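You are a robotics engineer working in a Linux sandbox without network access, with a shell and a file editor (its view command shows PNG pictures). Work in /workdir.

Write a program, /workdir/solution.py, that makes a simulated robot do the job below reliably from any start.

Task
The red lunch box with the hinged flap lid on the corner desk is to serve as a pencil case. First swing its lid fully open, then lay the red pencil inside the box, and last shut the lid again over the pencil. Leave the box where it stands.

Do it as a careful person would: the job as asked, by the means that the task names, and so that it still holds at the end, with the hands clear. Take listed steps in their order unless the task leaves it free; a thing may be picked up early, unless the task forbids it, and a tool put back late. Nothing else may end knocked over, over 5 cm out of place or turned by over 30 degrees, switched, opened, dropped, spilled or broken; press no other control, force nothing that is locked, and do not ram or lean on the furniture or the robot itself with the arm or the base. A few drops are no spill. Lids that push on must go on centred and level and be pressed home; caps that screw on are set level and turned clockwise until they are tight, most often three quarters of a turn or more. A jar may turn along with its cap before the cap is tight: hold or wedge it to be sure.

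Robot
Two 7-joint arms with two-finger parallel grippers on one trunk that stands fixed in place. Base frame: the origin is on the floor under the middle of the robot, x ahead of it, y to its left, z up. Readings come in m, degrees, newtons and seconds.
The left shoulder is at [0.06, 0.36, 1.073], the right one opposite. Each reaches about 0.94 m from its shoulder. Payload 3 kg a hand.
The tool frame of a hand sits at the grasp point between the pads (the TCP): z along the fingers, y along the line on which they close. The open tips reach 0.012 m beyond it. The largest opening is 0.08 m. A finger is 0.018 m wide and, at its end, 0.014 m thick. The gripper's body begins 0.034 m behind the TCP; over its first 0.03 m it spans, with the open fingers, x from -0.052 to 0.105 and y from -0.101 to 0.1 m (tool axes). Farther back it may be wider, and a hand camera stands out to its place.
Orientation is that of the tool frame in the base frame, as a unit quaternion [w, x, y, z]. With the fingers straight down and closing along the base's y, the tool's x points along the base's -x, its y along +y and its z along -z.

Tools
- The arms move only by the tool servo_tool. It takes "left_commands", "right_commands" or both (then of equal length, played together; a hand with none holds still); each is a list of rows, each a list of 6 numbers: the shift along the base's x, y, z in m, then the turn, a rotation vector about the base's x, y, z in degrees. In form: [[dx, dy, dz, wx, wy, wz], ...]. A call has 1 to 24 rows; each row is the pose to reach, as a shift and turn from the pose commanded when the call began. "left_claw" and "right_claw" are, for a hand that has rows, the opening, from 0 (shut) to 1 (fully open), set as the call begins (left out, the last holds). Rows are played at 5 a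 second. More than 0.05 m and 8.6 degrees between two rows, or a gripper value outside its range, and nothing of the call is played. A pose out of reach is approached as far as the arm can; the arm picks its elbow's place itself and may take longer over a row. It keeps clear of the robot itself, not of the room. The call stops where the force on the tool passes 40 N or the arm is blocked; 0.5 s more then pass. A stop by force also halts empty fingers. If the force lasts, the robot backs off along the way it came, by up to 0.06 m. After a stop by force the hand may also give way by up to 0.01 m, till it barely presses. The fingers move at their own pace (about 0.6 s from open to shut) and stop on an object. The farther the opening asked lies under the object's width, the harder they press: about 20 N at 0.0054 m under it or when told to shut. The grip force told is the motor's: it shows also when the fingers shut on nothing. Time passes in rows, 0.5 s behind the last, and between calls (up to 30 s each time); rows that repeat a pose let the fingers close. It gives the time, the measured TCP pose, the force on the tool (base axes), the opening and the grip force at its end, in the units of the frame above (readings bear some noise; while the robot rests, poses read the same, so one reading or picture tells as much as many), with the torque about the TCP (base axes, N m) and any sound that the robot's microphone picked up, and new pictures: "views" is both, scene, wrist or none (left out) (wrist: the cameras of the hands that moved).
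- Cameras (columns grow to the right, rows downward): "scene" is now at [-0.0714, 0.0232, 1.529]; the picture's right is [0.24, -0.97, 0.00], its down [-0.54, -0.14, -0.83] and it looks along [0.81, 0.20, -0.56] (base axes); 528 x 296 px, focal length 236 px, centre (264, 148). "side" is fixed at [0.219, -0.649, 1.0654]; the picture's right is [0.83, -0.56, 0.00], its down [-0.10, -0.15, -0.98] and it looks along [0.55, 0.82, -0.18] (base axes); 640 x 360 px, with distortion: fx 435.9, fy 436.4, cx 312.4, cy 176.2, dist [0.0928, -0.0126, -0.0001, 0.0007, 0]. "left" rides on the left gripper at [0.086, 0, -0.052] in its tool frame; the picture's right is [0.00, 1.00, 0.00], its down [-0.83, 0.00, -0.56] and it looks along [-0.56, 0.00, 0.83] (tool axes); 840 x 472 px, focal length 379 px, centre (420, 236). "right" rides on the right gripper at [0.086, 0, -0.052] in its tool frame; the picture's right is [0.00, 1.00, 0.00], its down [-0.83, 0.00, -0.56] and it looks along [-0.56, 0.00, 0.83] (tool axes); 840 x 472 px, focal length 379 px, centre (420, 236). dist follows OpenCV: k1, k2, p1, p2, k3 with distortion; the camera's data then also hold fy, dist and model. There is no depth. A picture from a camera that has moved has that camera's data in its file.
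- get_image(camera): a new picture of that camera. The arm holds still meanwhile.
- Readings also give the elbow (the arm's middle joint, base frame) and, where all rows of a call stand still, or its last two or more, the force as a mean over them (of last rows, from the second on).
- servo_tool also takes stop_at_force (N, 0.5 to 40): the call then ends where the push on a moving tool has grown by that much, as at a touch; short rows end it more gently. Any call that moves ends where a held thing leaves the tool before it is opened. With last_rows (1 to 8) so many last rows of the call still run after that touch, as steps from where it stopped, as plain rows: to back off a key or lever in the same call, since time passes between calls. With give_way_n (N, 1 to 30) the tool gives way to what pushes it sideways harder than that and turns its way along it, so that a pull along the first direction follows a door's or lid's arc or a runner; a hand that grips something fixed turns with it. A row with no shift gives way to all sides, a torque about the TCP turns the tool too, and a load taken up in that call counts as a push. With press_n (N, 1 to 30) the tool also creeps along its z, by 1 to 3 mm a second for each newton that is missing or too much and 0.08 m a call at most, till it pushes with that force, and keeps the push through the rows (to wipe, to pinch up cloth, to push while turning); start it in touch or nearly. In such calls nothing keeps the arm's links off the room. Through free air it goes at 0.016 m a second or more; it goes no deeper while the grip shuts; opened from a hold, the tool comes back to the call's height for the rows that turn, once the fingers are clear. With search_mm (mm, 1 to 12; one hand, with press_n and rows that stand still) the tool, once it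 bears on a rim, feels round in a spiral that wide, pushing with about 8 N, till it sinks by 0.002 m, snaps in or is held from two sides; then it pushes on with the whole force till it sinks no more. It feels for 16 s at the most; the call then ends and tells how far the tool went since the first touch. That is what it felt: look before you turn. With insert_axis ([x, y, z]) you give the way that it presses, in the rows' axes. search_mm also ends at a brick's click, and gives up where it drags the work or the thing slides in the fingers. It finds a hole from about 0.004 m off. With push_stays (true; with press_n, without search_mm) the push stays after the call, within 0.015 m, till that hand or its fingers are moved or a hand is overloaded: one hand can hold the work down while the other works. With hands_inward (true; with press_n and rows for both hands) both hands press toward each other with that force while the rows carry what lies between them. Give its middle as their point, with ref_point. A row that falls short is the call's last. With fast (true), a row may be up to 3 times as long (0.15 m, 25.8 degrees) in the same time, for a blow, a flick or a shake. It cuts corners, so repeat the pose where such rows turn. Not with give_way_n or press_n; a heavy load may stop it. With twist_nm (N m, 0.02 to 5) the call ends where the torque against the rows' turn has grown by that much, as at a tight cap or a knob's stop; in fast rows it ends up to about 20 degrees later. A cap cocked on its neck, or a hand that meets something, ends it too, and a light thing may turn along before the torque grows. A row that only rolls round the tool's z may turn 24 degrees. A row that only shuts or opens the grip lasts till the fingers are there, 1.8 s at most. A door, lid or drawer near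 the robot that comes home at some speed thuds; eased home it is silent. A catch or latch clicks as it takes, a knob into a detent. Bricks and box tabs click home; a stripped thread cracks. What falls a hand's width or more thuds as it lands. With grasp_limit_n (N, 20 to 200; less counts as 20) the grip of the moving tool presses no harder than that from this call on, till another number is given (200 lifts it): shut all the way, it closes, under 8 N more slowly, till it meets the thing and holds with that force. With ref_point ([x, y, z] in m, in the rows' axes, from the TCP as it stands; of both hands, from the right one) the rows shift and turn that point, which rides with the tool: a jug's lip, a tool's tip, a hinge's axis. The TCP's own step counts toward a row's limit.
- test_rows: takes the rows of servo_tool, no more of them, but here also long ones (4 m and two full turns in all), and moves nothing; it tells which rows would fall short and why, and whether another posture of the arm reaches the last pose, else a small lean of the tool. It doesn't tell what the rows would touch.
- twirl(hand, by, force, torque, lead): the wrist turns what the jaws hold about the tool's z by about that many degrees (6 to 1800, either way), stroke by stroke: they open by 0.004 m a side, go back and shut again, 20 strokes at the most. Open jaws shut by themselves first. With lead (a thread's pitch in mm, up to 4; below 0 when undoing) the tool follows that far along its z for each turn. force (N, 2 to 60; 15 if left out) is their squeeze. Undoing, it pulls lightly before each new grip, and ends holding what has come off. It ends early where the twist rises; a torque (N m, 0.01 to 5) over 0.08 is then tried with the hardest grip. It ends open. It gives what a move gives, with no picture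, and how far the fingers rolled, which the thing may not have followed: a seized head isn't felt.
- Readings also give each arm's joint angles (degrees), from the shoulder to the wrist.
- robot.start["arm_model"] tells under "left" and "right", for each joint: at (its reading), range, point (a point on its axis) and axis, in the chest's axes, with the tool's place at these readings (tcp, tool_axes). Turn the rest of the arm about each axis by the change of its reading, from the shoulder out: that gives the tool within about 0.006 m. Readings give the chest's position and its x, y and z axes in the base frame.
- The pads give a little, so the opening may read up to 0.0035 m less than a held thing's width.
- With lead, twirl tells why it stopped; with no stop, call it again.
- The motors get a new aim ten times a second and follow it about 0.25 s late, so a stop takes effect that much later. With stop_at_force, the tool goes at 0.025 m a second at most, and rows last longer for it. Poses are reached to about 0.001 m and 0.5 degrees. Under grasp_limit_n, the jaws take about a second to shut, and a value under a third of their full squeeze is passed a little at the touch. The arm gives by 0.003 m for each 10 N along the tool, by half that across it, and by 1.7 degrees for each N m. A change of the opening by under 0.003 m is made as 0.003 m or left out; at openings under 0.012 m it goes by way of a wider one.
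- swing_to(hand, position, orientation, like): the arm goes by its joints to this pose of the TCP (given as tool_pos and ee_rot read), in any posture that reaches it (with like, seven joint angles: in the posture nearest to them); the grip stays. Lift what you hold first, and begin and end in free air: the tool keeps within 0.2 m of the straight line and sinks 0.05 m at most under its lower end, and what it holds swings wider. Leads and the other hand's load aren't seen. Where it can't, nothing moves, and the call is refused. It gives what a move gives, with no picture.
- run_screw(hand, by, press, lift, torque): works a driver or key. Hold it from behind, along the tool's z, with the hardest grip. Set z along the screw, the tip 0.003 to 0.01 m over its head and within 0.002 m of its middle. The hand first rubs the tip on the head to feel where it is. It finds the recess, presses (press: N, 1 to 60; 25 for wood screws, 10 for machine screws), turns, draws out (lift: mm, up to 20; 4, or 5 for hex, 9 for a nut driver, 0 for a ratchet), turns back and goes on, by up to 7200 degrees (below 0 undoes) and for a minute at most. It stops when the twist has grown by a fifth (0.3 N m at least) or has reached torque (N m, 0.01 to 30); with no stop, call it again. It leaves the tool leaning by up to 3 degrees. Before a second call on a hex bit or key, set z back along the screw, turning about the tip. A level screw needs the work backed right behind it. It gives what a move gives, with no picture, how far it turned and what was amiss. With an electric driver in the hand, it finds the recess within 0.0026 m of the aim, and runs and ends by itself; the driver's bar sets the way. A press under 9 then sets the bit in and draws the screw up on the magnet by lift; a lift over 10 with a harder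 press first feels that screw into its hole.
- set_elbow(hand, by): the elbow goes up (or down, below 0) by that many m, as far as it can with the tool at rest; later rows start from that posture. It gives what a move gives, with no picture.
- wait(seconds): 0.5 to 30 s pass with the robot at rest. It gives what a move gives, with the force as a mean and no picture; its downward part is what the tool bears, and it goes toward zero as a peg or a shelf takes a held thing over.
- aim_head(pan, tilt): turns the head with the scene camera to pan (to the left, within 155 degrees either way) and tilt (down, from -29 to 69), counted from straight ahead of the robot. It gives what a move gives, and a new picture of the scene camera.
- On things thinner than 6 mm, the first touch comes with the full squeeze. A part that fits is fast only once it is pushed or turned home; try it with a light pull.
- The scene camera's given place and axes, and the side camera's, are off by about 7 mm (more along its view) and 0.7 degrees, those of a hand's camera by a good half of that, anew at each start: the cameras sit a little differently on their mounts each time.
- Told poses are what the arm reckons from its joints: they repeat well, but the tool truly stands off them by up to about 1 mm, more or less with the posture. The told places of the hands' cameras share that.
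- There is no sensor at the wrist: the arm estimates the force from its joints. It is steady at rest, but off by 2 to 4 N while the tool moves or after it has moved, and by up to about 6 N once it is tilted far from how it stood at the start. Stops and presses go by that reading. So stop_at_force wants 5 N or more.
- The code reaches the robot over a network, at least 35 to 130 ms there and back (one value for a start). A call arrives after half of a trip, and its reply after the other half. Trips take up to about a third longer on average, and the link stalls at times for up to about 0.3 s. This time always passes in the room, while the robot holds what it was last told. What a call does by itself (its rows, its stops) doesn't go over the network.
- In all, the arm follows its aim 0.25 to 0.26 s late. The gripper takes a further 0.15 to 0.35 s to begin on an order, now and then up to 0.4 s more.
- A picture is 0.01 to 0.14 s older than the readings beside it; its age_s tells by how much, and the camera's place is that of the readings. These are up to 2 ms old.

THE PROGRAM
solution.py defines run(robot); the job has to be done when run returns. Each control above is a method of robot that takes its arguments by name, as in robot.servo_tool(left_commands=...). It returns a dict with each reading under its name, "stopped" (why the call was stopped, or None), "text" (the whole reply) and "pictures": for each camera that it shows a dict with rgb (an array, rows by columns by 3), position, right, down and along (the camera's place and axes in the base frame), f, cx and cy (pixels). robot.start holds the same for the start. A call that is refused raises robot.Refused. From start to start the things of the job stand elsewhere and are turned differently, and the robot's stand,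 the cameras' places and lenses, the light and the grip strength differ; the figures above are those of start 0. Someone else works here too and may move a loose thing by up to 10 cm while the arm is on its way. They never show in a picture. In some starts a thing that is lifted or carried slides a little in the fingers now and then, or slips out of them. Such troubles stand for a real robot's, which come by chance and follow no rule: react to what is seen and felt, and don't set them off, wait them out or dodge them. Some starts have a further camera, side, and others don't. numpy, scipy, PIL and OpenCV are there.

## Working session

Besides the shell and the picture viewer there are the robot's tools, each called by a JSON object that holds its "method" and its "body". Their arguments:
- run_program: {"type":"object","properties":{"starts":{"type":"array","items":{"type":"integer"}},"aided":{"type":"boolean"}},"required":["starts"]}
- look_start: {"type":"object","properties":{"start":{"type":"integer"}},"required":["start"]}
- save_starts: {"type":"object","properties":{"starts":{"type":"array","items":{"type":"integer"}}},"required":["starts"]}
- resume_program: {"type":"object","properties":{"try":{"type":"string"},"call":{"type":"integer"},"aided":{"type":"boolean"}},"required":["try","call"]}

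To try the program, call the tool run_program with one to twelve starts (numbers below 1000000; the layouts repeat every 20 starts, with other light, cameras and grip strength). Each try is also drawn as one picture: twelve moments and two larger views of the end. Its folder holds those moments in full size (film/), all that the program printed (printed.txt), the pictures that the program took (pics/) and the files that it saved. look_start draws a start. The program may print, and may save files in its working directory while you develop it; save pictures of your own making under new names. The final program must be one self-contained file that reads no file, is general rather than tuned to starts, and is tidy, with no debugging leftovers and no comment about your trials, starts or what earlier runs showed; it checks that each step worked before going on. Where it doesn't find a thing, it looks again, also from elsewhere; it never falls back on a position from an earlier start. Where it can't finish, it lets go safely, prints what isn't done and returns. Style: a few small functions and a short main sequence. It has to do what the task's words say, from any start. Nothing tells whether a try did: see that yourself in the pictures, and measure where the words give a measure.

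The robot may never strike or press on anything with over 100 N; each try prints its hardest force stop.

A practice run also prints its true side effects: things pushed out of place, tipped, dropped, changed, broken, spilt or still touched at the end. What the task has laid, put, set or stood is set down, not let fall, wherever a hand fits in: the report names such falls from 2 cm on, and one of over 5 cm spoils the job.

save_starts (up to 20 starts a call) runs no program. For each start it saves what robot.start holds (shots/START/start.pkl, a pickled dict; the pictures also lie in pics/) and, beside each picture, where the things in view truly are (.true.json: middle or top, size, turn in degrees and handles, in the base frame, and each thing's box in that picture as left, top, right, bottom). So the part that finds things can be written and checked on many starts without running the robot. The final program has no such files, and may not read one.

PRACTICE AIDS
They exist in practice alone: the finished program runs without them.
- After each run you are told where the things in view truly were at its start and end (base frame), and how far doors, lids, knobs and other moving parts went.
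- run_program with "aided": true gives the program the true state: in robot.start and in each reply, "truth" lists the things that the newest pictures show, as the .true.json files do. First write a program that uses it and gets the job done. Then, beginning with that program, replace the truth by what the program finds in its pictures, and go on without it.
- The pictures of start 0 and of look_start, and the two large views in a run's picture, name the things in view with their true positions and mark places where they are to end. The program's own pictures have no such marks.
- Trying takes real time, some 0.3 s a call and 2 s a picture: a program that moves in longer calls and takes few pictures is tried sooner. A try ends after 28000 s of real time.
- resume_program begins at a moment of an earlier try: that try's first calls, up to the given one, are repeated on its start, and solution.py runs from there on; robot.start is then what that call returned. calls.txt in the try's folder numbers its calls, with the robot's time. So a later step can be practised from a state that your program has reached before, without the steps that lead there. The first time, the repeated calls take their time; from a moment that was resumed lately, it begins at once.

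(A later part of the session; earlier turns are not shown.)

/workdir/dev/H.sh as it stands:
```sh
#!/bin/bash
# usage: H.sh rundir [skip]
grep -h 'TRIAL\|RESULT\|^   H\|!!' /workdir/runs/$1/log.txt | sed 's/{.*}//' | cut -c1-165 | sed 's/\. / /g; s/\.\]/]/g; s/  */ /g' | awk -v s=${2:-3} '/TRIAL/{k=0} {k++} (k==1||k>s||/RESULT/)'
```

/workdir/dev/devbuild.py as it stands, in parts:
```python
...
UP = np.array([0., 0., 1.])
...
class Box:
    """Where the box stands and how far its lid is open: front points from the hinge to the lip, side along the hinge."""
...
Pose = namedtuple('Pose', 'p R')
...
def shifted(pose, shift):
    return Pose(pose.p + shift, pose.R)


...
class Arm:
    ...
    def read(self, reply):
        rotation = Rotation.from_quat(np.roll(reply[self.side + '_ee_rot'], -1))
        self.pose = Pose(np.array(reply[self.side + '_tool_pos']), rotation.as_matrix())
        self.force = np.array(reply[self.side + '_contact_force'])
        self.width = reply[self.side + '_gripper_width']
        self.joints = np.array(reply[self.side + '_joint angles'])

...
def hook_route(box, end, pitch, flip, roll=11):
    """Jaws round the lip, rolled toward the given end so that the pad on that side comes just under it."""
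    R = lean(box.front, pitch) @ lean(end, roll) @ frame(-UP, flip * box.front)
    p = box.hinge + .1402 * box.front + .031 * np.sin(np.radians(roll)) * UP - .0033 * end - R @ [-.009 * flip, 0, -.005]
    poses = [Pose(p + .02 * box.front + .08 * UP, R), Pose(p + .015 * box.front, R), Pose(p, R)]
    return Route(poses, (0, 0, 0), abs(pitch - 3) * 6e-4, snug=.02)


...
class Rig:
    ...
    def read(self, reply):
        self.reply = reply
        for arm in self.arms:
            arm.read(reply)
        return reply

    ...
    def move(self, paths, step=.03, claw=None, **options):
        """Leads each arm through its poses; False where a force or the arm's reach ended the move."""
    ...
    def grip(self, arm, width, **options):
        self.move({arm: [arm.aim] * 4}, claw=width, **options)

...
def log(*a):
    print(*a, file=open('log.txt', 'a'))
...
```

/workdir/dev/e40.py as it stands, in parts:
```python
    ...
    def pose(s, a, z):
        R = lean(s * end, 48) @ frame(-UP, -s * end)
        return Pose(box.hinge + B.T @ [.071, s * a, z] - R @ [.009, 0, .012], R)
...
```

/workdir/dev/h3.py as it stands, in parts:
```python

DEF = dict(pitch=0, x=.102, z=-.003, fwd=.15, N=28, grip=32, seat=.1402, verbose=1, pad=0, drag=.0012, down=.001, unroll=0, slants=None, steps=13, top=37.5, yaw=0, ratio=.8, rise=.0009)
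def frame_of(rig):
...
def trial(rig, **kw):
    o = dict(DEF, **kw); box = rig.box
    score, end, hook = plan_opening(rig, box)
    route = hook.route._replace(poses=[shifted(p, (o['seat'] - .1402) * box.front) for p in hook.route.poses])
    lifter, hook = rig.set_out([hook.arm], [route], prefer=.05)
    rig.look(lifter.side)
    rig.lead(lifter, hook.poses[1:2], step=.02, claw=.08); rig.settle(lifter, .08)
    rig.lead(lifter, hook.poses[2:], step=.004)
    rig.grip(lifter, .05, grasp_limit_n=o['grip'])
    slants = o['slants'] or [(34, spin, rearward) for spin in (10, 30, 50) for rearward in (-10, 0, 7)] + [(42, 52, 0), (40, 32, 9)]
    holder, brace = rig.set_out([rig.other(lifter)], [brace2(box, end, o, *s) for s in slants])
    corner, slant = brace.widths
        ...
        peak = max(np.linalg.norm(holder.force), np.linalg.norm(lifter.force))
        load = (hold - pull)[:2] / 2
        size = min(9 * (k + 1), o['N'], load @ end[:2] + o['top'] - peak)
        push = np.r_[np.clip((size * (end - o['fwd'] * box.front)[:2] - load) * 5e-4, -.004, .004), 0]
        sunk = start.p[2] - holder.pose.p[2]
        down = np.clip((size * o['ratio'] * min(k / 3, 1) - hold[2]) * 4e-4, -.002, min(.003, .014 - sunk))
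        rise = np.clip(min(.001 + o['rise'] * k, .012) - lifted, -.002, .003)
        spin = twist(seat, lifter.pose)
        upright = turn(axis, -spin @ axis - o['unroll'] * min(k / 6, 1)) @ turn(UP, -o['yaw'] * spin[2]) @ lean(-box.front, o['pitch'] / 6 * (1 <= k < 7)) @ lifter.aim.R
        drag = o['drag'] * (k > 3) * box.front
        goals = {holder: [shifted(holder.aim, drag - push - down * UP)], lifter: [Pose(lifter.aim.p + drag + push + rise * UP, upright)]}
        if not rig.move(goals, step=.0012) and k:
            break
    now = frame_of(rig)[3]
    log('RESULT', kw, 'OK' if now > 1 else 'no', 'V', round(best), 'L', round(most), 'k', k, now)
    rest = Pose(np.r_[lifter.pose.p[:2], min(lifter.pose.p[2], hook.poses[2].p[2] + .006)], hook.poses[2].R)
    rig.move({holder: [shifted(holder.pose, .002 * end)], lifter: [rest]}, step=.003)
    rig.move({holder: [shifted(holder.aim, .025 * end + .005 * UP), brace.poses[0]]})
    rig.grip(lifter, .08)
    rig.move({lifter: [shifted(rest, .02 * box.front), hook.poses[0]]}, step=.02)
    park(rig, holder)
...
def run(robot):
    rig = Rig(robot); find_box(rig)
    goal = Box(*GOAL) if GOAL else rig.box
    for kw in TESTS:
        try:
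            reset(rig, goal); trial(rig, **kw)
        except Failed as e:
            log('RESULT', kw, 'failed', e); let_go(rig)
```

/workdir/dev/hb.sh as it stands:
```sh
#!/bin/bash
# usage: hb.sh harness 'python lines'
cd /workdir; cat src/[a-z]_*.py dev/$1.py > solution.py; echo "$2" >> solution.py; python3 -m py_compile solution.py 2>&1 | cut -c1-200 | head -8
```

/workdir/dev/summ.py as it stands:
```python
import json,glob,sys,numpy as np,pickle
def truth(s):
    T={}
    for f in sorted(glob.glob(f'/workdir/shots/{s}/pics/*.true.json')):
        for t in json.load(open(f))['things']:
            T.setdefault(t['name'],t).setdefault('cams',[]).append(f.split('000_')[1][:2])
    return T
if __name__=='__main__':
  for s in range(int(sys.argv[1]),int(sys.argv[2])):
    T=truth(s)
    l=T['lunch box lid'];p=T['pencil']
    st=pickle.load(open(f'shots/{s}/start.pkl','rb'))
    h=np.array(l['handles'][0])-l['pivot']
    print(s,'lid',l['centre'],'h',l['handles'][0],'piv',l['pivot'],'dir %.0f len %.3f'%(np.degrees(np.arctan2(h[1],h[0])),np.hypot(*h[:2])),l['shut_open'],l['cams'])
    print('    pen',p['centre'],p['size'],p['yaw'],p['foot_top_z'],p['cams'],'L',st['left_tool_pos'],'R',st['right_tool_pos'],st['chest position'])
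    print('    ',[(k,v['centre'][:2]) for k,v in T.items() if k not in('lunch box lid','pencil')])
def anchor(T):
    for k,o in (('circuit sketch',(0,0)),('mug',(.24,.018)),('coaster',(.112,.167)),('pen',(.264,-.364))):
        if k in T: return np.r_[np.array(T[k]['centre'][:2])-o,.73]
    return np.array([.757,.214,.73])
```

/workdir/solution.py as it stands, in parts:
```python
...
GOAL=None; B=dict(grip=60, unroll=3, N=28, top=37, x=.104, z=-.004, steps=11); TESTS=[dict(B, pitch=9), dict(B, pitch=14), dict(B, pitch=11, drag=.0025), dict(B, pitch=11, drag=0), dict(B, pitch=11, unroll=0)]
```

```bash
cd /workdir; grep -h TRIAL runs/115*/log.txt | sed 's/.*steps.: 11//' | cut -c1-110; for s in 77 117; do bash dev/H.sh 115_start$s 5 | grep -v TRIAL | cut -c1-125; done
```

```text
, 'pitch': 9} head 91 left (40, 32, 9) hook [-0.14 -0.19 -0.97] 1 idle [-2.  -1.5 -0.5] [-1.   0.5  4. ]
, 'pitch': 14} head 92 left (40, 32, 9) hook [-0.14 -0.19 -0.97] 1 idle [-0.5 -1.5  0.5] [-1.5  1.5  4. ]
, 'pitch': 11, 'drag': 0.0025} head 92 left (40, 32, 9) hook [-0.14 -0.19 -0.97] 1 idle [-1.5 -1.   0.5] [ 1. 
, 'pitch': 11, 'drag': 0} head 95 left (40, 32, 9) hook [-0.14 -0.19 -0.97] 1 idle [-0.5 -1.   0. ] [ 0.  -0.5
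, 'pitch': 11} head 94 left (40, 32, 9) hook [-0.14 -0.19 -0.97] 1 idle [-1. -1.  0.] [0.  1.  4.5]
, 'pitch': 9} head 91 left (40, 32, 9) hook [-0.14 -0.19 -0.97] 1 idle [-1.5  0.  -1.5] [-0.5  0.  -0.5]
, 'pitch': 14} head 90 left (40, 32, 9) hook [-0.14 -0.19 -0.97] 1 idle [-1.5  2.   0.5] [-1.   0.5  1. ]
, 'pitch': 11, 'drag': 0.0025} head 91 left (40, 32, 9) hook [-0.14 -0.19 -0.97] 1 idle [-0.5  0.  -1. ] [-1. 
, 'pitch': 11, 'drag': 0} head 91 left (40, 32, 9) hook [-0.14 -0.19 -0.97] 1 idle [-1.5 -0.5  0. ] [-0.5  0.5
, 'pitch': 11} head 91 left (40, 32, 9) hook [-0.14 -0.19 -0.97] 1 idle [ 1.  -0.5  1. ] [0.5 0.  0. ]
 H [-5 27 16] L [ 7 -25 -12] T [-0.7 0.1 0.4] c [107 99 -6] piv [ 3 -2 0] ax [-2.3 -0.6] pit 0.5 w 61.4 up 2 dn 2 0.1
 H [-5 28 16] L [ 5 -27 -12] T [-0.6 -0.1 0.6] c [107 99 -7] piv [ 5 -3 2] ax [-2.8 -1.7] pit 0.5 w 61.8 up 4 dn 3 0.1
 H [-6 32 22] L [ 6 -30 -13] T [-1 0.1 0.8] c [107 98 -7] piv [ 7 -3 1] ax [-3.4 -1.7] pit 0.9 w 61.8 up 4 dn 4 0.1
 !! None ['left hand out of reach, approached as far as the arm can: row 2 (row 2: the arm is stretched; short by 0.003 m and
RESULT no V 22 L 13 k 6 0.1
 H [-6 29 10] L [ 5 -30 -11] T [-0.5 0 0.7] c [106 98 -7] piv [ 4 -2 0] ax [-2.4 -0.6] pit 0.9 w 61.1 up 3 dn 3 0.1
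 !! None ['left hand out of reach, approached as far as the arm can: row 7 (row 7: the arm is stretched; short by 0.003 m and
RESULT no V 10 L 11 k 4 0.1
 !! stopped in row 6 (right hand): the force on the tool passed its limit at 40 N (the readings are from after the stop); the
 H [-5 30 12] L [ 5 -31 -7] T [-0.4 0.1 0.6] c [110 99 -7] piv [ 3 -5 1] ax [-4.2 -1.1] pit 0.9 w 61.8 up 4 dn 3 0.1
 !! None ['left hand out of reach, approached as far as the arm can: row 7 (row 7: the arm is stretched; short by 0.003 m and
RESULT no V 12 L 8 k 4 0.1
 H [-6 29 10] L [ 5 -30 -12] T [-0.6 -0.2 0.4] c [108 99 -10] piv [ 2 -4 0] ax [-2.8 0 ] pit 1.3 w 61.1 up 3 dn 4 0.1
 H [-4 29 11] L [ 7 -27 -10] T [-0.7 0.2 0.4] c [110 98 -9] piv [ 2 -4 1] ax [-3.4 -1.1] pit 0.5 w 61.8 up 3 dn 5 0.1
 H [-3 30 15] L [ 4 -31 -14] T [-0.7 -0 0.6] c [109 99 -9] piv [ 3 -4 2] ax [-3.4 -1.7] pit 0.5 w 61.8 up 4 dn 6 0.1
 !! None ['left hand out of reach, approached as far as the arm can: row 5 (row 5: the arm is stretched; short by 0.004 m and
RESULT no V 15 L 14 k 6 0.1
 !! stopped in row 6 (right hand): the force on the tool passed its limit at 40 N (the readings are from after the stop); the
 H [-7 30 12] L [ 5 -30 -11] T [-0.7 -0.1 0.5] c [107 98 -8] piv [ 3 -0 1] ax [-1.7 -1.1] pit 0.9 w 60.3 up 4 dn 4 0.1
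 H [-6 27 13] L [ 5 -25 -9] T [-0.8 -0.1 0.6] c [108 98 -9] piv [ 4 -2 2] ax [-2.3 -1.7] pit 0.5 w 60.7 up 4 dn 5 0.1
 H [-6 29 15] L [ 3 -28 -10] T [-0.7 -0.3 0.6] c [108 99 -9] piv [ 5 -2 5] ax [-2.3 -3.4] pit -0.3 w 61.8 up 6 dn 6 0.1
 H [-7 28 18] L [ 4 -28 -8] T [-1 -0.1 0.7] c [107 99 -12] piv [ 7 -3 6] ax [-2.8 -3.4] pit -0.3 w 62.2 up 7 dn 9 0.1
 H [-7 28 18] L [ -1 -28 -7] T [-0.8 -0.2 1.2] c [109 97 -13] piv [ 8 -3 6] ax [-3.4 -4 ] pit -0.3 w 62.2 up 7 dn 11 0.1
 H [-7 27 18] L [ 1 -26 -9] T [-0.8 -0.1 1 ] c [109 98 -16] piv [ 8 -3 6] ax [-2.8 -4 ] pit 0.1 w 62.2 up 8 dn 13 0.1
 H [-9 27 18] L [ 3 -27 -10] T [-1 -0.2 0.8] c [109 97 -16] piv [ 9 -3 7] ax [-2.8 -4.6] pit -0.3 w 62.2 up 9 dn 14 0.1
RESULT no V 18 L 11 k 10 0.1
 H [-5 27 12] L [ 6 -28 -13] T [-1.3 -0.1 0.5] c [109 98 -12] piv [ 2 -4 2] ax [-2.8 1.7] pit 0.5 w 58.9 up 2 dn 3 0.1
 H [-5 28 12] L [ 5 -29 -12] T [-1.1 -0.1 0.8] c [108 98 -12] piv [ 4 -4 -1] ax [-3.4 0 ] pit 1.7 w 61.0 up 4 dn 6 0.1
 H [-6 29 16] L [ 6 -30 -12] T [-1 -0.1 0.9] c [109 97 -12] piv [ 6 -5 0] ax [-4.6 -0.6] pit 1.3 w 61.7 up 5 dn 7 0.1
 H [-5 28 18] L [ 6 -29 -14] T [-1.2 0 0.9] c [109 97 -12] piv [ 7 -5 0] ax [-4.6 -0.6] pit 1.2 w 61.7 up 5 dn 7 0.2
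 !! stopped in row 3 (right hand): the force on the tool passed its limit at 40 N (the readings are from after the stop); the
RESULT OK V 18 L 14 k 7 2.9
 !! stopped in row 8 (left hand): the held thing left the tool; the commanded pose is now the measured one []
 !! stopped in row 4 (left hand): the force on the tool passed its limit at 40 N (the readings are from after the stop); the 
 H [-7 25 11] L [ 7 -28 -12] T [-1.1 0.1 0.6] c [105 100 -7] piv [ 3 -4 -1] ax [-2.2 0 ] pit 1.3 w 59.9 up 2 dn 2 0.1
 H [-7 30 15] L [ 6 -32 -14] T [-0.8 0.1 0.9] c [105 97 -7] piv [ 7 -5 0] ax [-4 -0.6] pit 0.9 w 61.4 up 4 dn 3 0.1
 H [-7 29 18] L [ 7 -30 -15] T [-1 0.3 1 ] c [105 99 -7] piv [ 9 -6 1] ax [-4.5 -1.1] pit 0.4 w 61.9 up 5 dn 4 0.2
 !! stopped in row 6 (right hand): the force on the tool passed its limit at 40 N (the readings are from after the stop); the
RESULT OK V 18 L 15 k 6 2.6
 H [-6 29 14] L [ 8 -28 -11] T [-1.4 0.2 0.7] c [106 99 -7] piv [ 6 -5 -1] ax [-3.3 0 ] pit 1.7 w 59.9 up 3 dn 1 0.1
 H [-6 28 16] L [ 6 -26 -13] T [-1.2 -0 0.8] c [106 99 -8] piv [ 9 -6 0] ax [-3.9 0 ] pit 0.9 w 61.4 up 3 dn 3 0.1
 H [-6 28 15] L [ 6 -27 0] T [-0.5 0 0.8] c [106 99 -9] piv [13 -9 0] ax [-5 0] pit -0.1 w 61.7 up 15 dn 6 5.5
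RESULT OK V 16 L 13 k 6 5.5
 !! stopped in row 4 (left hand): the force on the tool passed its limit at 40 N (the readings are from after the stop); the 
 H [-6 27 14] L [ 8 -26 -12] T [-1.4 0.1 0.7] c [107 98 -7] piv [ 5 -5 -1] ax [-3.3 0 ] pit 1.7 w 60.0 up 4 dn 2 0.1
 H [-6 29 17] L [ 6 -28 -14] T [-1.2 0.1 0.8] c [107 99 -8] piv [ 4 -7 -1] ax [-3.9 0 ] pit 1.3 w 60.8 up 3 dn 3 0.1
 H [-4 25 14] L [ 8 -25 -1] T [-0.4 0.1 0.7] c [107 98 -10] piv [ 7 -11 0] ax [-5.7 0 ] pit -0.1 w 61.7 up 14 dn 7 5.2
RESULT OK V 17 L 14 k 6 5.2
 !! stopped in row 4 (left hand): the force on the tool passed its limit at 40 N (the readings are from after the stop); the 
 H [-6 27 12] L [ 5 -28 -8] T [-0.8 0.2 0.4] c [107 97 -8] piv [ 4 -2 -1] ax [-2.8 0 ] pit 1.3 w 59.1 up 2 dn 2 0.1
 H [-5 28 15] L [ 5 -29 -15] T [-0.9 0.2 0.7] c [108 97 -8] piv [ 5 -3 0] ax [-3.4 -0.6] pit 0.9 w 59.7 up 3 dn 4 0.1
 !! stopped in row 7 (right hand): the force on the tool passed its limit at 40 N (the readings are from after the stop); the
RESULT OK V 15 L 15 k 5 3.2
```

```bash
cd /workdir; for f in runs/10[2-9]_*/log.txt runs/11[0-5]*/log.txt; do grep -h 'TRIAL\|RESULT' $f | sed 's/{.*}//' | awk -v f=$(basename $(dirname $f)) '/TRIAL/{match($0,/hook \[ *[-0-9.]+/); h=substr($0,RSTART+6,RLENGTH-6)} /RESULT/{print f, h, $2}' ; done | sort | uniq -c | awk '{print $2,$3,$4,$1}' | column -c 160
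```

```text
bash: column: command not found
```

```bash
cd /workdir; for f in runs/10[2-9]_*/log.txt runs/11[0-5]*/log.txt; do grep -h 'TRIAL\|RESULT' $f | sed 's/{.*}//' | awk -v f=$(basename $(dirname $f)) '/TRIAL/{match($0,/hook \[ *[-0-9.]+/); h=substr($0,RSTART+6,RLENGTH-6)} /RESULT/{print f, h, $2}' ; done | sort | uniq -c | awk '{printf "%s %s %s %s; ", $2,$3,$4,$1}'
```

```text
102_start50010 -0.14 OK 2; 102_start50010 -0.14 no 2; 104_start101 -0.03 OK 3; 104_start101 -0.03 no 1; 104_start117 -0.03 no 1; 104_start117 -0.14 OK 1; 104_start117 -0.14 no 2; 104_start28014 -0.14 no 4; 104_start50010 -0.03 OK 4; 104_start58018 -0.14 no 4; 104_start77 -0.03 no 2; 104_start77 -0.14 no 2; 105_start58018 -0.14 OK 1; 105_start58018 -0.14 no 4; 105_start77 -0.03 no 2; 105_start77 -0.14 no 3; 107_start77 failed  2; 107_start77 -0.03 no 1; 107_start77 -0.14 no 1; 108_start28014 -0.14 no 5; 108_start58018 -0.14 OK 1; 108_start58018 -0.14 no 4; 108_start77 -0.03 no 1; 108_start77 -0.14 OK 1; 108_start77 -0.14 no 3; 109_start77 -0.14 no 3; 110_start0 -0.03 no 3; 110_start77 -0.03 no 1; 110_start77 -0.14 no 2; 111_start0 -0.03 no 3; 111_start77 -0.03 no 1; 111_start77 -0.14 no 2; 112_start117 -0.14 no 5; 112_start28014 -0.14 OK 3; 112_start28014 -0.14 no 2; 112_start77 -0.03 no 1; 112_start77 -0.14 no 4; 113_start28014 -0.14 OK 1; 113_start28014 -0.14 no 4; 113_start77 -0.14 no 5; 114_start28014 -0.14 OK 4; 114_start77 -0.14 OK 1; 114_start77 -0.14 no 3; 115_start117 -0.14 OK 5; 115_start77 -0.14 no 5; 
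```

```bash
cd /workdir; python3 - <<'E'
s=open('dev/h3.py').read()
s=s.replace("DEF = dict(","DEF = dict(hp=None, ramp=6, ")
s=s.replace("o['pitch'] / 6 * (1 <= k < 7)","o['pitch'] / o['ramp'] * (1 <= k <= o['ramp'])")
s=s.replace("    route = hook.route._replace(","""    if o['hp'] is not None:
        hook = hook._replace(route=hook_route(box, end, o['hp'], np.sign(box.front @ hook.route.poses[2].R[:, 0])))
    route = hook.route._replace(""")
open('dev/h3.py','w').write(s)
E
bash dev/hb.sh h3 'GOAL=(.805,.012,91); B=dict(grip=60, unroll=3, N=28, top=37, x=.104, z=-.004, steps=11, drag=.0006); TESTS=[dict(B, hp=8, pitch=10, ramp=4), dict(B, hp=2), dict(B, hp=2, pitch=5, ramp=4), dict(B, hp=2, pitch=10, ramp=4), dict(B, hp=-3, pitch=3, ramp=4), dict(B, hp=2, pitch=5, ramp=4, seat=.1415)]'
```

```text
(no output)
```

{"method": "run_program", "body": {"starts": [77], "aided": true}}

```text
start 77: the program ran to its end; ended at 465 s after 257 calls; force stops 4, the hardest at 40 N; side effects: none; picture: runs/116_start77/film.png
truly, at the start (base frame, m): lunch box lid middle [0.837, -0.017, 0.797], turned to -0.0 degrees (shut 0.0, open 105.0); pencil middle [0.678, 0.291, 0.734], turned 18.0 degrees; circuit sketch middle [0.707, 0.214, 0.73], its own corners [[0.599, 0.232, 0.73], [0.681, 0.108, 0.73], [0.814, 0.196, 0.73], [0.733, 0.32, 0.73]], 100% lying open
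truly, at the end (base frame, m): lunch box lid middle [0.808, 0.019, 0.797], turned to -0.0 degrees (shut 0.0, open 105.0); pencil middle [0.678, 0.291, 0.734], turned 18.0 degrees; lunch box top [0.809, 0.017, 0.734], turned -170.0 degrees; lunch box middle [0.809, 0.017, 0.752], turned -170.0 degrees; timing sketch middle [0.768, -0.028, 0.73], its own corners [[0.746, -0.18, 0.73], [0.896, -0.113, 0.73], [0.79, 0.124, 0.73], [0.639, 0.057, 0.731]], 100% lying open; circuit sketch middle [0.707, 0.214, 0.73], its own corners [[0.599, 0.232, 0.73], [0.681, 0.108, 0.73], [0.814, 0.196, 0.73], [0.733, 0.32, 0.73]], 100% lying open; mug cover middle [0.965, 0.229, 0.834], turned 0.0 degrees; mug middle [0.947, 0.232, 0.773], turned 170.0 degrees; test wire middle [0.934, 0.234, 0.731]; memory card box middle [0.819, 0.381, 0.741], turned 20.0 degrees; coaster middle [0.819, 0.381, 0.732], turned 0.0 degrees; pen middle [0.971, -0.15, 0.734], turned 0.0 degrees
truly, parts that move: lunch box lid turns from 0 (shut) to 105 (open) degrees: -0 at the start, -0 to 6.1 on the way, -0 at the end; office chair seat turns from 0 (shut) to 360 (open) degrees: -0 at the start, -0 to -0 on the way, -0 at the end
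```

```bash
cd /workdir; grep -h TRIAL runs/116*/log.txt | sed 's/.*drag.: 0.0006//' | cut -c1-110; for s in 77; do bash dev/H.sh 116_start$s 4 | grep -v TRIAL | cut -c1-125; done
```

```text
, 'hp': 8, 'pitch': 10, 'ramp': 4} head 91 left (40, 32, 9) hook [-0.14 -0.19 -0.97] 1 idle [-0.5  0.5 -1. ] [
, 'hp': 2} head 93 left (40, 32, 9) hook [-0.03 -0.19 -0.98] 1 idle [-0.5  0.5 -1.5] [-1.  -1.  -1.5]
, 'hp': 2, 'pitch': 5, 'ramp': 4} head 95 left (40, 32, 9) hook [-0.03 -0.19 -0.98] 1 idle [-1.   0.  -1.5] [ 
, 'hp': 2, 'pitch': 10, 'ramp': 4} head 92 left (40, 32, 9) hook [-0.03 -0.19 -0.98] 1 idle [-0.5  0.5  0.5] [
, 'hp': -3, 'pitch': 3, 'ramp': 4} head 92 left (40, 32, 9) hook [ 0.05 -0.19 -0.98] 1 idle [-1.5  0.   0.5] [
, 'hp': 2, 'pitch': 5, 'ramp': 4, 'seat': 0.1415} head 91 left (40, 32, 9) hook [-0.03 -0.19 -0.98] 1 idle [ 0
 H [-4 27 9] L [ 3 -24 -8] T [-0.9 -0.2 0.5] c [108 99 -6] piv [ 3 -2 0] ax [-2.3 0 ] pit 1.3 w 59.6 up 3 dn 0 0.1
 H [-6 31 13] L [ 5 -30 -11] T [-0.5 -0.2 0.4] c [108 99 -7] piv [ 4 -3 0] ax [-2.8 0 ] pit 0.9 w 60.7 up 2 dn 2 0.1
 H [-5 27 15] L [ 5 -25 -12] T [-0.8 -0.3 0.4] c [108 98 -7] piv [ 4 -3 0] ax [-2.8 -0.6] pit 0.9 w 61.1 up 3 dn 3 0.1
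 H [-5 30 20] L [ 4 -29 -14] T [-0.7 -0.4 0.6] c [109 98 -7] piv [ 5 -4 2] ax [-3.4 -1.1] pit 0.1 w 61.8 up 4 dn 3 0.1
 H [-5 26 20] L [ 3 -25 -18] T [-1.3 -0.4 0.6] c [109 99 -9] piv [ 5 -5 1] ax [-3.4 -1.1] pit 0.9 w 62.2 up 5 dn 5 0.1
 H [-6 29 21] L [ 3 -28 -18] T [-1.6 -0.4 0.7] c [110 98 -11] piv [ 6 -6 1] ax [-4 -1.1] pit 1.6 w 62.2 up 7 dn 6 0.2
 H [-5 27 22] L [ 2 -27 -18] T [-1.7 -0.6 0.8] c [109 99 -11] piv [ 7 -6 1] ax [-4 -1.1] pit 2.0 w 62.2 up 8 dn 5 0.2
 !! stopped in row 2 (right hand): the force on the tool passed its limit at 40 N (the readings are from after the stop); the
RESULT OK V 22 L 18 k 9 4.9
 !! stopped in row 3 (left hand): the force on the tool passed its limit at 40 N (the readings are from after the stop); the 
 H [-6 28 11] L [ 4 -28 -7] T [-1.1 -0.4 0.6] c [109 101 -3] piv [ 2 -4 -1] ax [-2.3 0 ] pit 0.9 w 60.7 up 2 dn -1 0.1
 H [-6 30 18] L [ 7 -27 -9] T [-1.4 -0.2 0.5] c [108 99 -3] piv [ 4 -5 -1] ax [-2.9 0 ] pit 0.9 w 61.4 up 2 dn 0 0.1
 H [-5 29 20] L [ 3 -26 -16] T [-1.7 -0.6 0.7] c [109 99 -5] piv [ 4 -6 -1] ax [-3.5 0 ] pit 1.3 w 61.8 up 3 dn 0 0.1
 H [-5 28 21] L [ 3 -26 -17] T [-2 -0.5 0.9] c [109 98 -6] piv [ 5 -6 0] ax [-4.1 0 ] pit 1.2 w 61.8 up 4 dn 0 0.2
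 H [-3 22 12] L [ 4 -22 -2] T [-1.4 -0.5 0.5] c [108 99 -6] piv [ 6 -6 0] ax [-3.5 0 ] pit -0.2 w 62.2 up 14 dn 4 6.1
RESULT OK V 21 L 17 k 7 6.1
 H [-5 25 8] L [ 1 -24 -6] T [-1 -0.1 0.6] c [110 99 -7] piv [ 2 -6 -1] ax [-3.9 0 ] pit 1.7 w 59.2 up 2 dn 1 0.1
 H [-6 29 14] L [ 8 -28 -8] T [-0.8 -0.1 0.4] c [110 98 -8] piv [ 3 -7 0] ax [-4.5 0 ] pit 1.3 w 60.3 up 3 dn 2 0.1
 H [-4 27 16] L [ 5 -25 -10] T [-1 -0 0.6] c [110 99 -8] piv [ 4 -9 1] ax [-5.1 -1.1] pit 0.9 w 61.4 up 4 dn 3 0.1
 H [-5 30 20] L [ 4 -27 -12] T [-1.3 -0.1 0.8] c [110 98 -8] piv [ 5 -9 2] ax [-5.1 -1.7] pit 0.5 w 61.8 up 5 dn 4 0.1
 H [-6 29 21] L [ 3 -27 -14] T [-1.5 -0.2 0.8] c [110 98 -8] piv [ 6 -10 2] ax [-5.7 -1.7] pit 0.9 w 61.8 up 5 dn 4 0.1
 H [-7 21 10] L [ 8 -23 5] T [ 0.1 -0.1 0.5] c [111 99 -12] piv [ 8 -14 14] ax [-7.4 -8 ] pit -0.6 w 55.1 up 19 dn 9 0.0
RESULT no V 21 L 14 k 8 0.0
 !! stopped in row 8 (left hand): the held thing left the tool; the commanded pose is now the measured one []
 !! stopped in row 7 (left hand): the force on the tool passed its limit at 40 N (the readings are from after the stop); the 
 H [-7 27 9] L [ 6 -27 -7] T [-0.6 0.1 0.5] c [109 99 -5] piv [ 4 -6 0] ax [-3.9 0 ] pit 0.5 w 60.3 up 2 dn 0 0.1
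 H [-6 28 14] L [ 7 -27 -8] T [-0.6 -0 0.6] c [108 99 -6] piv [ 6 -7 0] ax [-4.5 -0.6] pit 0.5 w 61.4 up 2 dn 2 0.1
 H [-6 29 18] L [ 7 -27 -14] T [-0.8 0.2 0.5] c [110 98 -6] piv [ 6 -8 1] ax [-5 -1.1] pit 0.1 w 61.8 up 4 dn 2 0.1
 H [-4 28 19] L [ 4 -28 -15] T [-0.9 0 0.8] c [108 99 -7] piv [ 8 -9 1] ax [-5 -1.1] pit 0.5 w 61.8 up 4 dn 3 0.1
 H [-5 26 19] L [ 5 -27 -16] T [-1.4 -0 0.8] c [109 98 -8] piv [ 8 -9 1] ax [-5.6 -1.1] pit 0.8 w 62.2 up 6 dn 4 0.2
 !! stopped in row 2 (right hand): the force on the tool passed its limit at 40 N (the readings are from after the stop); the
RESULT OK V 19 L 16 k 7 2.6
 H [-8 27 9] L [ 6 -25 -11] T [-1 -0.1 0.6] c [111 100 -8] piv [ 3 -6 -1] ax [-4.1 0 ] pit 2.1 w 59.6 up 3 dn 1 0.1
 H [-5 29 13] L [ 6 -27 -12] T [-0.9 0.1 0.6] c [112 99 -7] piv [ 3 -8 1] ax [-4.7 -1.1] pit 0.9 w 61.1 up 3 dn 3 0.1
 H [-6 28 12] L [ 6 -24 2] T [0.2 0.1 0.4] c [112 99 -9] piv [ 4 -8 9] ax [-5.8 -5.2] pit -0.6 w 54.4 up 12 dn 6 -0.0
RESULT no V 13 L 12 k 5 -0.0
 !! stopped in row 6 (left hand): the held thing left the tool; the commanded pose is now the measured one []
 H [-7 27 9] L [ 4 -26 -5] T [-0.6 -0.2 0.4] c [110 99 -6] piv [ 3 -4 0] ax [-3.7 0 ] pit 0.9 w 58.8 up 2 dn 1 0.1
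 H [-7 28 13] L [ 6 -25 -12] T [-0.9 -0 0.6] c [109 100 -6] piv [ 4 -6 -1] ax [-3.7 0 ] pit 1.3 w 59.9 up 2 dn 2 0.1
 H [-9 30 12] L [ 9 -25 1] T [ 0.6 -0.1 0.4] c [108 99 -8] piv [ 7 -9 9] ax [-6 -5.2] pit -0.5 w 55.1 up 12 dn 6 -0.0
RESULT no V 13 L 12 k 5 -0.0
 !! stopped in row 7 (left hand): the held thing left the tool; the commanded pose is now the measured one []
```

```bash
cd /workdir; python3 - <<'E'
s=open('dev/h3.py').read()
a=s.index("    rest = Pose(np.r_[lifter.pose.p[:2]"); b=s.index("    rig.grip(lifter, .08)\n    rig.move({lifter: [shifted(rest")
s=s[:a]+"""    rest = shifted(hook.poses[2], .006 * UP)
    rig.move({holder: [shifted(holder.pose, .015 * end)], lifter: [lifter.pose]}, step=.003)
    rig.move({holder: [shifted(holder.aim, .02 * end + .005 * UP), brace.poses[0]]})
    rig.move({lifter: [rest]}, step=.004)
"""+s[b:]
s=s.replace("    goal = Box(*GOAL) if GOAL else rig.box\n","    goal = Box(*(rig.box.pose + [-.03, .028, 0])) if rig.box.pose[0] > .82 and 80 < rig.box.pose[2] < 100 else rig.box\n")
s=s.replace("log('RESULT', kw, 'OK' if now > 1 else 'no', 'V', round(best), 'L', round(most), 'k', k, now)","log('RESULT', {a: b for a, b in kw.items() if B0.get(a) != b}, 'OK' if now > 2 else 'no', 'V', round(best), 'L', round(most), 'k', k, now, 'w', lifter.width)")
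open('dev/h3.py','w').write(s)
E
bash dev/hb.sh h3 'B0=B=dict(grip=60, unroll=3, N=28, top=37, x=.104, z=-.004, steps=12, drag=.0006, ramp=4, seat=.139); TESTS=[dict(B, hp=2, pitch=0), dict(B, hp=2, pitch=5), dict(B, hp=2, pitch=10), dict(B, hp=8, pitch=11), dict(B, hp=5, pitch=8, unroll=0), dict(B, hp=5, pitch=8, grip=200)]'
```

```text
(no output)
```

{"method": "run_program", "body": {"starts": [77,117,58018,28014], "aided": true}}

```text
start 77: the program ran to its end; ended at 509 s after 280 calls; force stops 7, the hardest at 40 N; side effects: none; picture: runs/117_start77/film.png
truly, at the start (base frame, m): lunch box lid middle [0.837, -0.017, 0.797], turned to -0.0 degrees (shut 0.0, open 105.0); pencil middle [0.678, 0.291, 0.734], turned 18.0 degrees; circuit sketch middle [0.707, 0.214, 0.73], its own corners [[0.599, 0.232, 0.73], [0.681, 0.108, 0.73], [0.814, 0.196, 0.73], [0.733, 0.32, 0.73]], 100% lying open
truly, at the end (base frame, m): lunch box lid middle [0.807, -0.002, 0.801], turned to 2.6 degrees (shut 0.0, open 105.0); pencil middle [0.678, 0.291, 0.734], turned 18.0 degrees; lunch box middle [0.807, -0.003, 0.752], turned -173.0 degrees; timing sketch middle [0.759, -0.034, 0.73], its own corners [[0.747, -0.188, 0.73], [0.892, -0.111, 0.73], [0.771, 0.119, 0.73], [0.625, 0.042, 0.731]], 100% lying open; circuit sketch middle [0.707, 0.214, 0.73], its own corners [[0.599, 0.232, 0.73], [0.681, 0.108, 0.73], [0.814, 0.196, 0.73], [0.733, 0.32, 0.73]], 100% lying open; mug cover middle [0.965, 0.229, 0.834], turned 0.0 degrees; mug middle [0.947, 0.232, 0.773], turned 170.0 degrees; test wire middle [0.934, 0.234, 0.731]; memory card box middle [0.819, 0.381, 0.741], turned 20.0 degrees; coaster middle [0.819, 0.381, 0.732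], turned 0.0 degrees; pen middle [0.971, -0.15, 0.734], turned 0.0 degrees
truly, parts that move: lunch box lid turns from 0 (shut) to 105 (open) degrees: -0 at the start, -0 to 4.9 on the way, 2.6 at the end; office chair seat turns from 0 (shut) to 360 (open) degrees: -0 at the start, -0 to -0 on the way, -0 at the end

start 117: the program ran to its end; ended at 511 s after 281 calls; force stops 7, the hardest at 40 N; side effects: none; picture: runs/117_start117/film.png
truly, at the start (base frame, m): lunch box lid middle [0.837, -0.017, 0.797], turned to -0.0 degrees (shut 0.0, open 105.0); pencil middle [0.678, 0.291, 0.734], turned 18.0 degrees; fleece wrap middle [0.87, -0.411, 0.79], its own corners [[1.167, -0.491, 0.765], [0.685, -0.137, 0.658], [0.789, -0.397, 0.42], [1.068, -0.533, 0.594]], 17% lying open; timing sketch middle [0.762, -0.018, 0.73], its own corners [[0.741, -0.171, 0.73], [0.891, -0.102, 0.73], [0.782, 0.134, 0.73], [0.633, 0.065, 0.731]], 100% lying open; circuit sketch middle [0.707, 0.214, 0.73], its own corners [[0.599, 0.232, 0.73], [0.681, 0.108, 0.73], [0.814, 0.196, 0.73], [0.733, 0.32, 0.73]], 100% lying open
truly, at the end (base frame, m): lunch box lid middle [0.809, 0.003, 0.801], turned to 2.6 degrees (shut 0.0, open 105.0); pencil middle [0.678, 0.291, 0.734], turned 18.0 degrees; lunch box middle [0.809, 0.001, 0.752], turned -175.0 degrees; timing sketch middle [0.764, -0.029, 0.73], its own corners [[0.749, -0.182, 0.73], [0.896, -0.107, 0.73], [0.779, 0.125, 0.73], [0.632, 0.05, 0.731]], 100% lying open; circuit sketch middle [0.707, 0.214, 0.73], its own corners [[0.599, 0.232, 0.73], [0.681, 0.108, 0.73], [0.814, 0.196, 0.73], [0.733, 0.32, 0.73]], 100% lying open; mug cover middle [0.965, 0.229, 0.834],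 turned 0.0 degrees; mug middle [0.947, 0.232, 0.773], turned 170.0 degrees; test wire middle [0.934, 0.234, 0.731]; memory card box middle [0.819, 0.381, 0.741], turned 20.0 degrees; coaster middle [0.819, 0.381, 0.732], turned 0.0 degrees; pen middle [0.971, -0.15, 0.734], turned 0.0 degrees
truly, parts that move: lunch box lid turns from 0 (shut) to 105 (open) degrees: -0 at the start, -0 to 5.4 on the way, 2.6 at the end; office chair seat turns from 0 (shut) to 360 (open) degrees: -0 at the start, -0 to -0 on the way, -0 at the end

start 58018: the program ran to its end; ended at 458 s after 258 calls; force stops 2, the hardest at 40 N; side effects: none; picture: runs/117_start58018/film.png
truly, at the start (base frame, m): lunch box lid middle [0.754, -0.211, 0.797], turned to -0.0 degrees (shut 0.0, open 105.0); pencil middle [0.746, 0.133, 0.734], turned -172.0 degrees; lunch box middle [0.753, -0.213, 0.752], turned 153.0 degrees; timing sketch middle [0.762, -0.168, 0.73], its own corners [[0.741, -0.321, 0.73], [0.891, -0.252, 0.73], [0.782, -0.016, 0.73], [0.633, -0.084, 0.731]], 100% lying open
truly, at the end (base frame, m): lunch box lid middle [0.745, -0.228, 0.801], turned to 2.6 degrees (shut 0.0, open 105.0); pencil middle [0.746, 0.133, 0.734], turned -172.0 degrees; timing sketch middle [0.762, -0.17, 0.73], its own corners [[0.751, -0.324, 0.73], [0.896, -0.245, 0.73], [0.773, -0.016, 0.73], [0.628, -0.095, 0.731]], 100% lying open; lunch box middle [0.745, -0.229, 0.752], turned 162.0 degrees; circuit sketch middle [0.707, 0.064, 0.73], its own corners [[0.599, 0.082, 0.73], [0.681, -0.042, 0.73], [0.814, 0.046, 0.73], [0.733, 0.17, 0.731]], 100% lying open; pen middle [0.971, -0.3, 0.734], turned 0.0 degrees; mug cover middle [0.965,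 0.079, 0.834], turned 0.0 degrees; mug middle [0.947, 0.082, 0.773], turned 170.0 degrees; test wire middle [0.934, 0.084, 0.731]; memory card box middle [0.819, 0.231, 0.741], turned 20.0 degrees; coaster middle [0.819, 0.231, 0.732], turned 0.0 degrees; fleece wrap middle [0.87, -0.561, 0.79], its own corners [[1.167, -0.641, 0.765], [0.685, -0.287, 0.658], [0.79, -0.549, 0.42], [1.068, -0.683, 0.594]], 17% lying open
truly, parts that move: lunch box lid turns from 0 (shut) to 105 (open) degrees: -0 at the start, -0 to 5.7 on the way, 2.6 at the end; office chair seat turns from 0 (shut) to 360 (open) degrees: -0 at the start, -0 to -0 on the way, -0 at the end

start 28014: the program ran to its end; ended at 436 s after 251 calls; force stops 6, the hardest at 41 N; side effects: none; picture: runs/117_start28014/film.png
truly, at the start (base frame, m): lunch box lid middle [0.716, -0.044, 0.797], turned to -0.0 degrees (shut 0.0, open 105.0); pencil middle [0.709, 0.283, 0.734], turned -49.0 degrees; lunch box middle [0.715, -0.046, 0.752], turned 150.0 degrees
truly, at the end (base frame, m): lunch box lid middle [0.71, -0.052, 0.801], turned to 2.6 degrees (shut 0.0, open 105.0); pencil middle [0.709, 0.283, 0.734], turned -49.0 degrees; timing sketch middle [0.763, -0.022, 0.73], its own corners [[0.74, -0.174, 0.73], [0.891, -0.108, 0.73], [0.786, 0.13, 0.73], [0.635, 0.063, 0.731]], 100% lying open; lunch box middle [0.709, -0.054, 0.752], turned 155.0 degrees; circuit sketch middle [0.707, 0.214, 0.73], its own corners [[0.599, 0.232, 0.73], [0.681, 0.108, 0.73], [0.814, 0.196, 0.73], [0.733, 0.32, 0.73]], 100% lying open; mug cover middle [0.965, 0.229, 0.834], turned 0.0 degrees; test wire middle [0.934, 0.234, 0.731]; mug middle [0.947, 0.232, 0.773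], turned 170.0 degrees; pen middle [0.971, -0.15, 0.734], turned 0.0 degrees; memory card box middle [0.819, 0.381, 0.741], turned 20.0 degrees; coaster middle [0.819, 0.381, 0.732], turned 0.0 degrees
truly, parts that move: lunch box lid turns from 0 (shut) to 105 (open) degrees: -0 at the start, -0 to 5.5 on the way, 2.6 at the end
```

```bash
cd /workdir; grep RESULT runs/117_*/log.txt | cut -c6-170; grep -h '!!' runs/117_*/log.txt | cut -c1-90 | sed 's/row [0-9]*//' | sort | uniq -c
```

```text
117_start117/log.txt:RESULT {'hp': 2, 'pitch': 0} OK V 17 L 15 k 5 2.8 w 0.0606
117_start117/log.txt:RESULT {'hp': 2, 'pitch': 5} OK V 18 L 14 k 5 3.0 w 0.06
117_start117/log.txt:RESULT {'hp': 2, 'pitch': 10} OK V 16 L 13 k 4 2.8 w 0.0595
117_start117/log.txt:RESULT {'hp': 8, 'pitch': 11} OK V 16 L 13 k 6 4.9 w 0.0614
117_start117/log.txt:RESULT {'unroll': 0, 'hp': 5, 'pitch': 8} OK V 18 L 10 k 6 5.4 w 0.0599
117_start117/log.txt:RESULT {'grip': 200, 'hp': 5, 'pitch': 8} OK V 17 L 12 k 5 2.9 w 0.0602
117_start28014/log.txt:RESULT {'hp': 2, 'pitch': 0} no V 22 L 18 k 11 0.8 w 0.0619
117_start28014/log.txt:RESULT {'hp': 2, 'pitch': 5} OK V 21 L 14 k 6 3.0 w 0.0607
117_start28014/log.txt:RESULT {'hp': 2, 'pitch': 10} no V 16 L 10 k 5 0.0 w 0.0517
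117_start28014/log.txt:RESULT {'hp': 8, 'pitch': 11} OK V 20 L 14 k 7 5.0 w 0.0617
117_start28014/log.txt:RESULT {'unroll': 0, 'hp': 5, 'pitch': 8} OK V 20 L 14 k 11 3.5 w 0.0526
117_start28014/log.txt:RESULT {'grip': 200, 'hp': 5, 'pitch': 8} OK V 19 L 15 k 7 5.5 w 0.0617
117_start58018/log.txt:RESULT {'hp': 2, 'pitch': 0} no V 24 L 26 k 10 0.0 w 0.055
117_start58018/log.txt:RESULT {'hp': 2, 'pitch': 5} OK V 16 L 12 k 5 4.6 w 0.0591
117_start58018/log.txt:RESULT {'hp': 2, 'pitch': 10} OK V 16 L 9 k 5 4.4 w 0.0598
117_start58018/log.txt:RESULT {'hp': 8, 'pitch': 11} OK V 16 L 14 k 6 4.9 w 0.0595
117_start58018/log.txt:RESULT {'unroll': 0, 'hp': 5, 'pitch': 8} OK V 20 L 15 k 6 5.7 w 0.0573
117_start58018/log.txt:RESULT {'grip': 200, 'hp': 5, 'pitch': 8} OK V 20 L 15 k 6 5.2 w 0.0595
117_start77/log.txt:RESULT {'hp': 2, 'pitch': 0} OK V 19 L 16 k 7 4.9 w 0.0622
117_start77/log.txt:RESULT {'hp': 2, 'pitch': 5} OK V 20 L 16 k 6 3.3 w 0.0607
117_start77/log.txt:RESULT {'hp': 2, 'pitch': 10} OK V 21 L 14 k 6 2.6 w 0.0514
117_start77/log.txt:RESULT {'hp': 8, 'pitch': 11} OK V 22 L 20 k 8 3.4 w 0.0611
117_start77/log.txt:RESULT {'unroll': 0, 'hp': 5, 'pitch': 8} no V 19 L 14 k 9 -0.0 w 0.0548
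117_start77/log.txt:RESULT {'grip': 200, 'hp': 5, 'pitch': 8} OK V 20 L 17 k 8 3.7 w 0.0611
      9    !! stopped in  (left hand): the force on the tool passed its limit at 40 N (the re
      6    !! stopped in  (left hand): the held thing left the tool; the commanded pose is no
     12    !! stopped in  (right hand): the force on the tool passed its limit at 40 N (the r
      1    !! stopped in  (right hand): the force on the tool passed its limit at 41 N (the r
      1    !! stopped in  (right hand): the held thing left the tool; the commanded pose is n
```

```bash
cd /workdir; grep -B2 -A1 '!!' runs/117_start28014/log.txt | cut -c1-150 | head -50
```

```text
   H [-5. 27. 17.] L [  7. -26. -13.] T [-1.2  0.1  0.4] c [108.  96.  -5.] piv [4. 0. 0.] ax [-3.8 -0.6] pit 0.5 w 61.7 up 3 dn 2 0.1
   H [-6. 28. 21.] L [  5. -28. -14.] T [-1.2  0.1  0.8] c [108.  96.  -5.] piv [ 5. -1.  1.] ax [-3.8 -1.1] pit 0.4 w 61.9 up 4 dn 2 0.2
   !! stopped in row 3 (right hand): the force on the tool passed its limit at 40 N (the readings are from after the stop); the commanded pose is now 
RESULT {'hp': 2, 'pitch': 5} OK V 21 L 14 k 6 3.0 w 0.0607
--
  press 0.003 [-0.4 -1.  12.9] 0.8214 ((1.8, [0.683, -0.113, 0.775]), (152.0, 0))
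  press 0.006 [-1.2 -1.  16.4] 0.821 ((1.6, [0.683, -0.114, 0.775]), (152.0, 0))
   !! stopped in row 2 (left hand): the force on the tool passed its limit at 40 N (the readings are from after the stop); the commanded pose is now t
  press 0.009000000000000001 [ 1.1 -1.5  3.7] 0.8182 ((-0.0, [0.685, -0.112, 0.775]), (152.0, 0), 'heard: click')
--
   H [-6. 26. 13.] L [  6. -27.  -7.] T [-1.2  0.1  0.5] c [109.  97.  -5.] piv [ 2.  0. -1.] ax [-2.9  0. ] pit 0.9 w 60.5 up 3 dn 0 0.1
   H [-7. 30. 16.] L [  7. -27. -10.] T [-1.4 -0.3  0.6] c [109.  97.  -6.] piv [ 4. -0.  0.] ax [-3.7 -0.6] pit 0.5 w 61.4 up 4 dn 2 0.1
   !! stopped in row 3 (right hand): the force on the tool passed its limit at 41 N (the readings are from after the stop); the commanded pose is now 
RESULT {'hp': 2, 'pitch': 10} no V 16 L 10 k 5 0.0 w 0.0517
--
  press 0.0 [-1.  -0.1 10.1] 0.8219 ((2.0, [0.68, -0.13, 0.775]), (156.0, 0))
  press 0.003 [-1.8 -0.7 15.1] 0.8213 ((1.8, [0.68, -0.13, 0.775]), (156.0, 0))
   !! stopped in row 4 (left hand): the force on the tool passed its limit at 40 N (the readings are from after the stop); the commanded pose is now t
  press 0.006 [0.5 0.6 1.3] 0.8181 ((-0.0, [0.68, -0.13, 0.775]), (157.0, 0), 'heard: click')
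--
   H [-6. 28. 18.] L [  5. -27. -14.] T [-1.5  0.   0.5] c [109.  97. -12.] piv [ 6. -1.  6.] ax [-4.3 -4. ] pit 0.5 w 61.7 up 9 dn 8 0.1
   H [-4. 28. 19.] L [  4. -27. -14.] T [-1.6 -0.   0.7] c [108.  97. -13.] piv [ 7. -0.  6.] ax [-4.3 -4. ] pit 0.4 w 61.7 up 9 dn 9 0.2
   !! stopped in row 2 (right hand): the force on the tool passed its limit at 40 N (the readings are from after the stop); the commanded pose is now 
RESULT {'unroll': 0, 'hp': 5, 'pitch': 8} OK V 20 L 14 k 11 3.5 w 0.0526
--
  press 0.0 [1.3 0.6 8.8] 0.8217 ((2.1, [0.677, -0.112, 0.775]), (154.0, 0))
  press 0.003 [-0.1  1.5 14. ] 0.8212 ((1.8, [0.677, -0.112, 0.775]), (154.0, 0))
   !! stopped in row 4 (left hand): the force on the tool passed its limit at 40 N (the readings are from after the stop); the commanded pose is now t
  press 0.006 [0.5 0.1 0.9] 0.8182 ((-0.0, [0.679, -0.111, 0.775]), (154.0, 0), 'heard: click')
```

```bash
cd /workdir; cat dev/mk.sh dev/off.py | head -40; grep -l 'plan_opening\|room_left' dev/e*.py dev/t*.py | tail -3; ls shots | wc -l; f=$(grep -l 'room_left' dev/e*.py dev/t*.py | tail -1); cat $f
```

```text
#!/bin/bash
cd /workdir; cat src/[a-z]_*.py > dev/devbuild.py; python3 -m py_compile dev/devbuild.py
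import sys,pickle,time,types; sys.path.insert(0,'/workdir/dev')
from summ import truth,anchor
exec(open('/workdir/dev/devbuild.py').read()); exec(open('/workdir/dev/diag.py').read())
def log(*a): pass
def setup(s):
    st=pickle.load(open(f'/workdir/shots/{s}/start.pkl','rb')); T=truth(s); rig=Rig(types.SimpleNamespace(start=st)); rig.reply=dict(truth=list(T.values()))
    rig.box=rig.home=true_box(rig); rig.corner=anchor(T)+[-.112,.379,0]
    for a,y in zip(rig.arms,(.3,-.3)):
        a.joints=a.inverse(a.zero[None],Pose(np.array([.36,y,1.02]),frame(-UP,np.array([-1.,0,0]))),30)[0][0]
    return rig,T
def rooms(rig,b):
    o=rig.plan(rig.arms,lid_routes(Box(*b.pose,0),False),b); c=rig.plan(rig.arms,lid_routes(Box(*b.pose,105),True),b)
    return f'{plan_opening(rig,b)[0]*1e3:.0f}/{o.room*1e3:.0f}/{c.room*1e3:.0f}'+(f'{c.arm.side[0]}{c.route.cost:.4f}'.replace(' ','') if c.room>-.02 else '')
from multiprocessing import Pool
dev/e45.py
dev/e46.py
dev/e47.py
20
```

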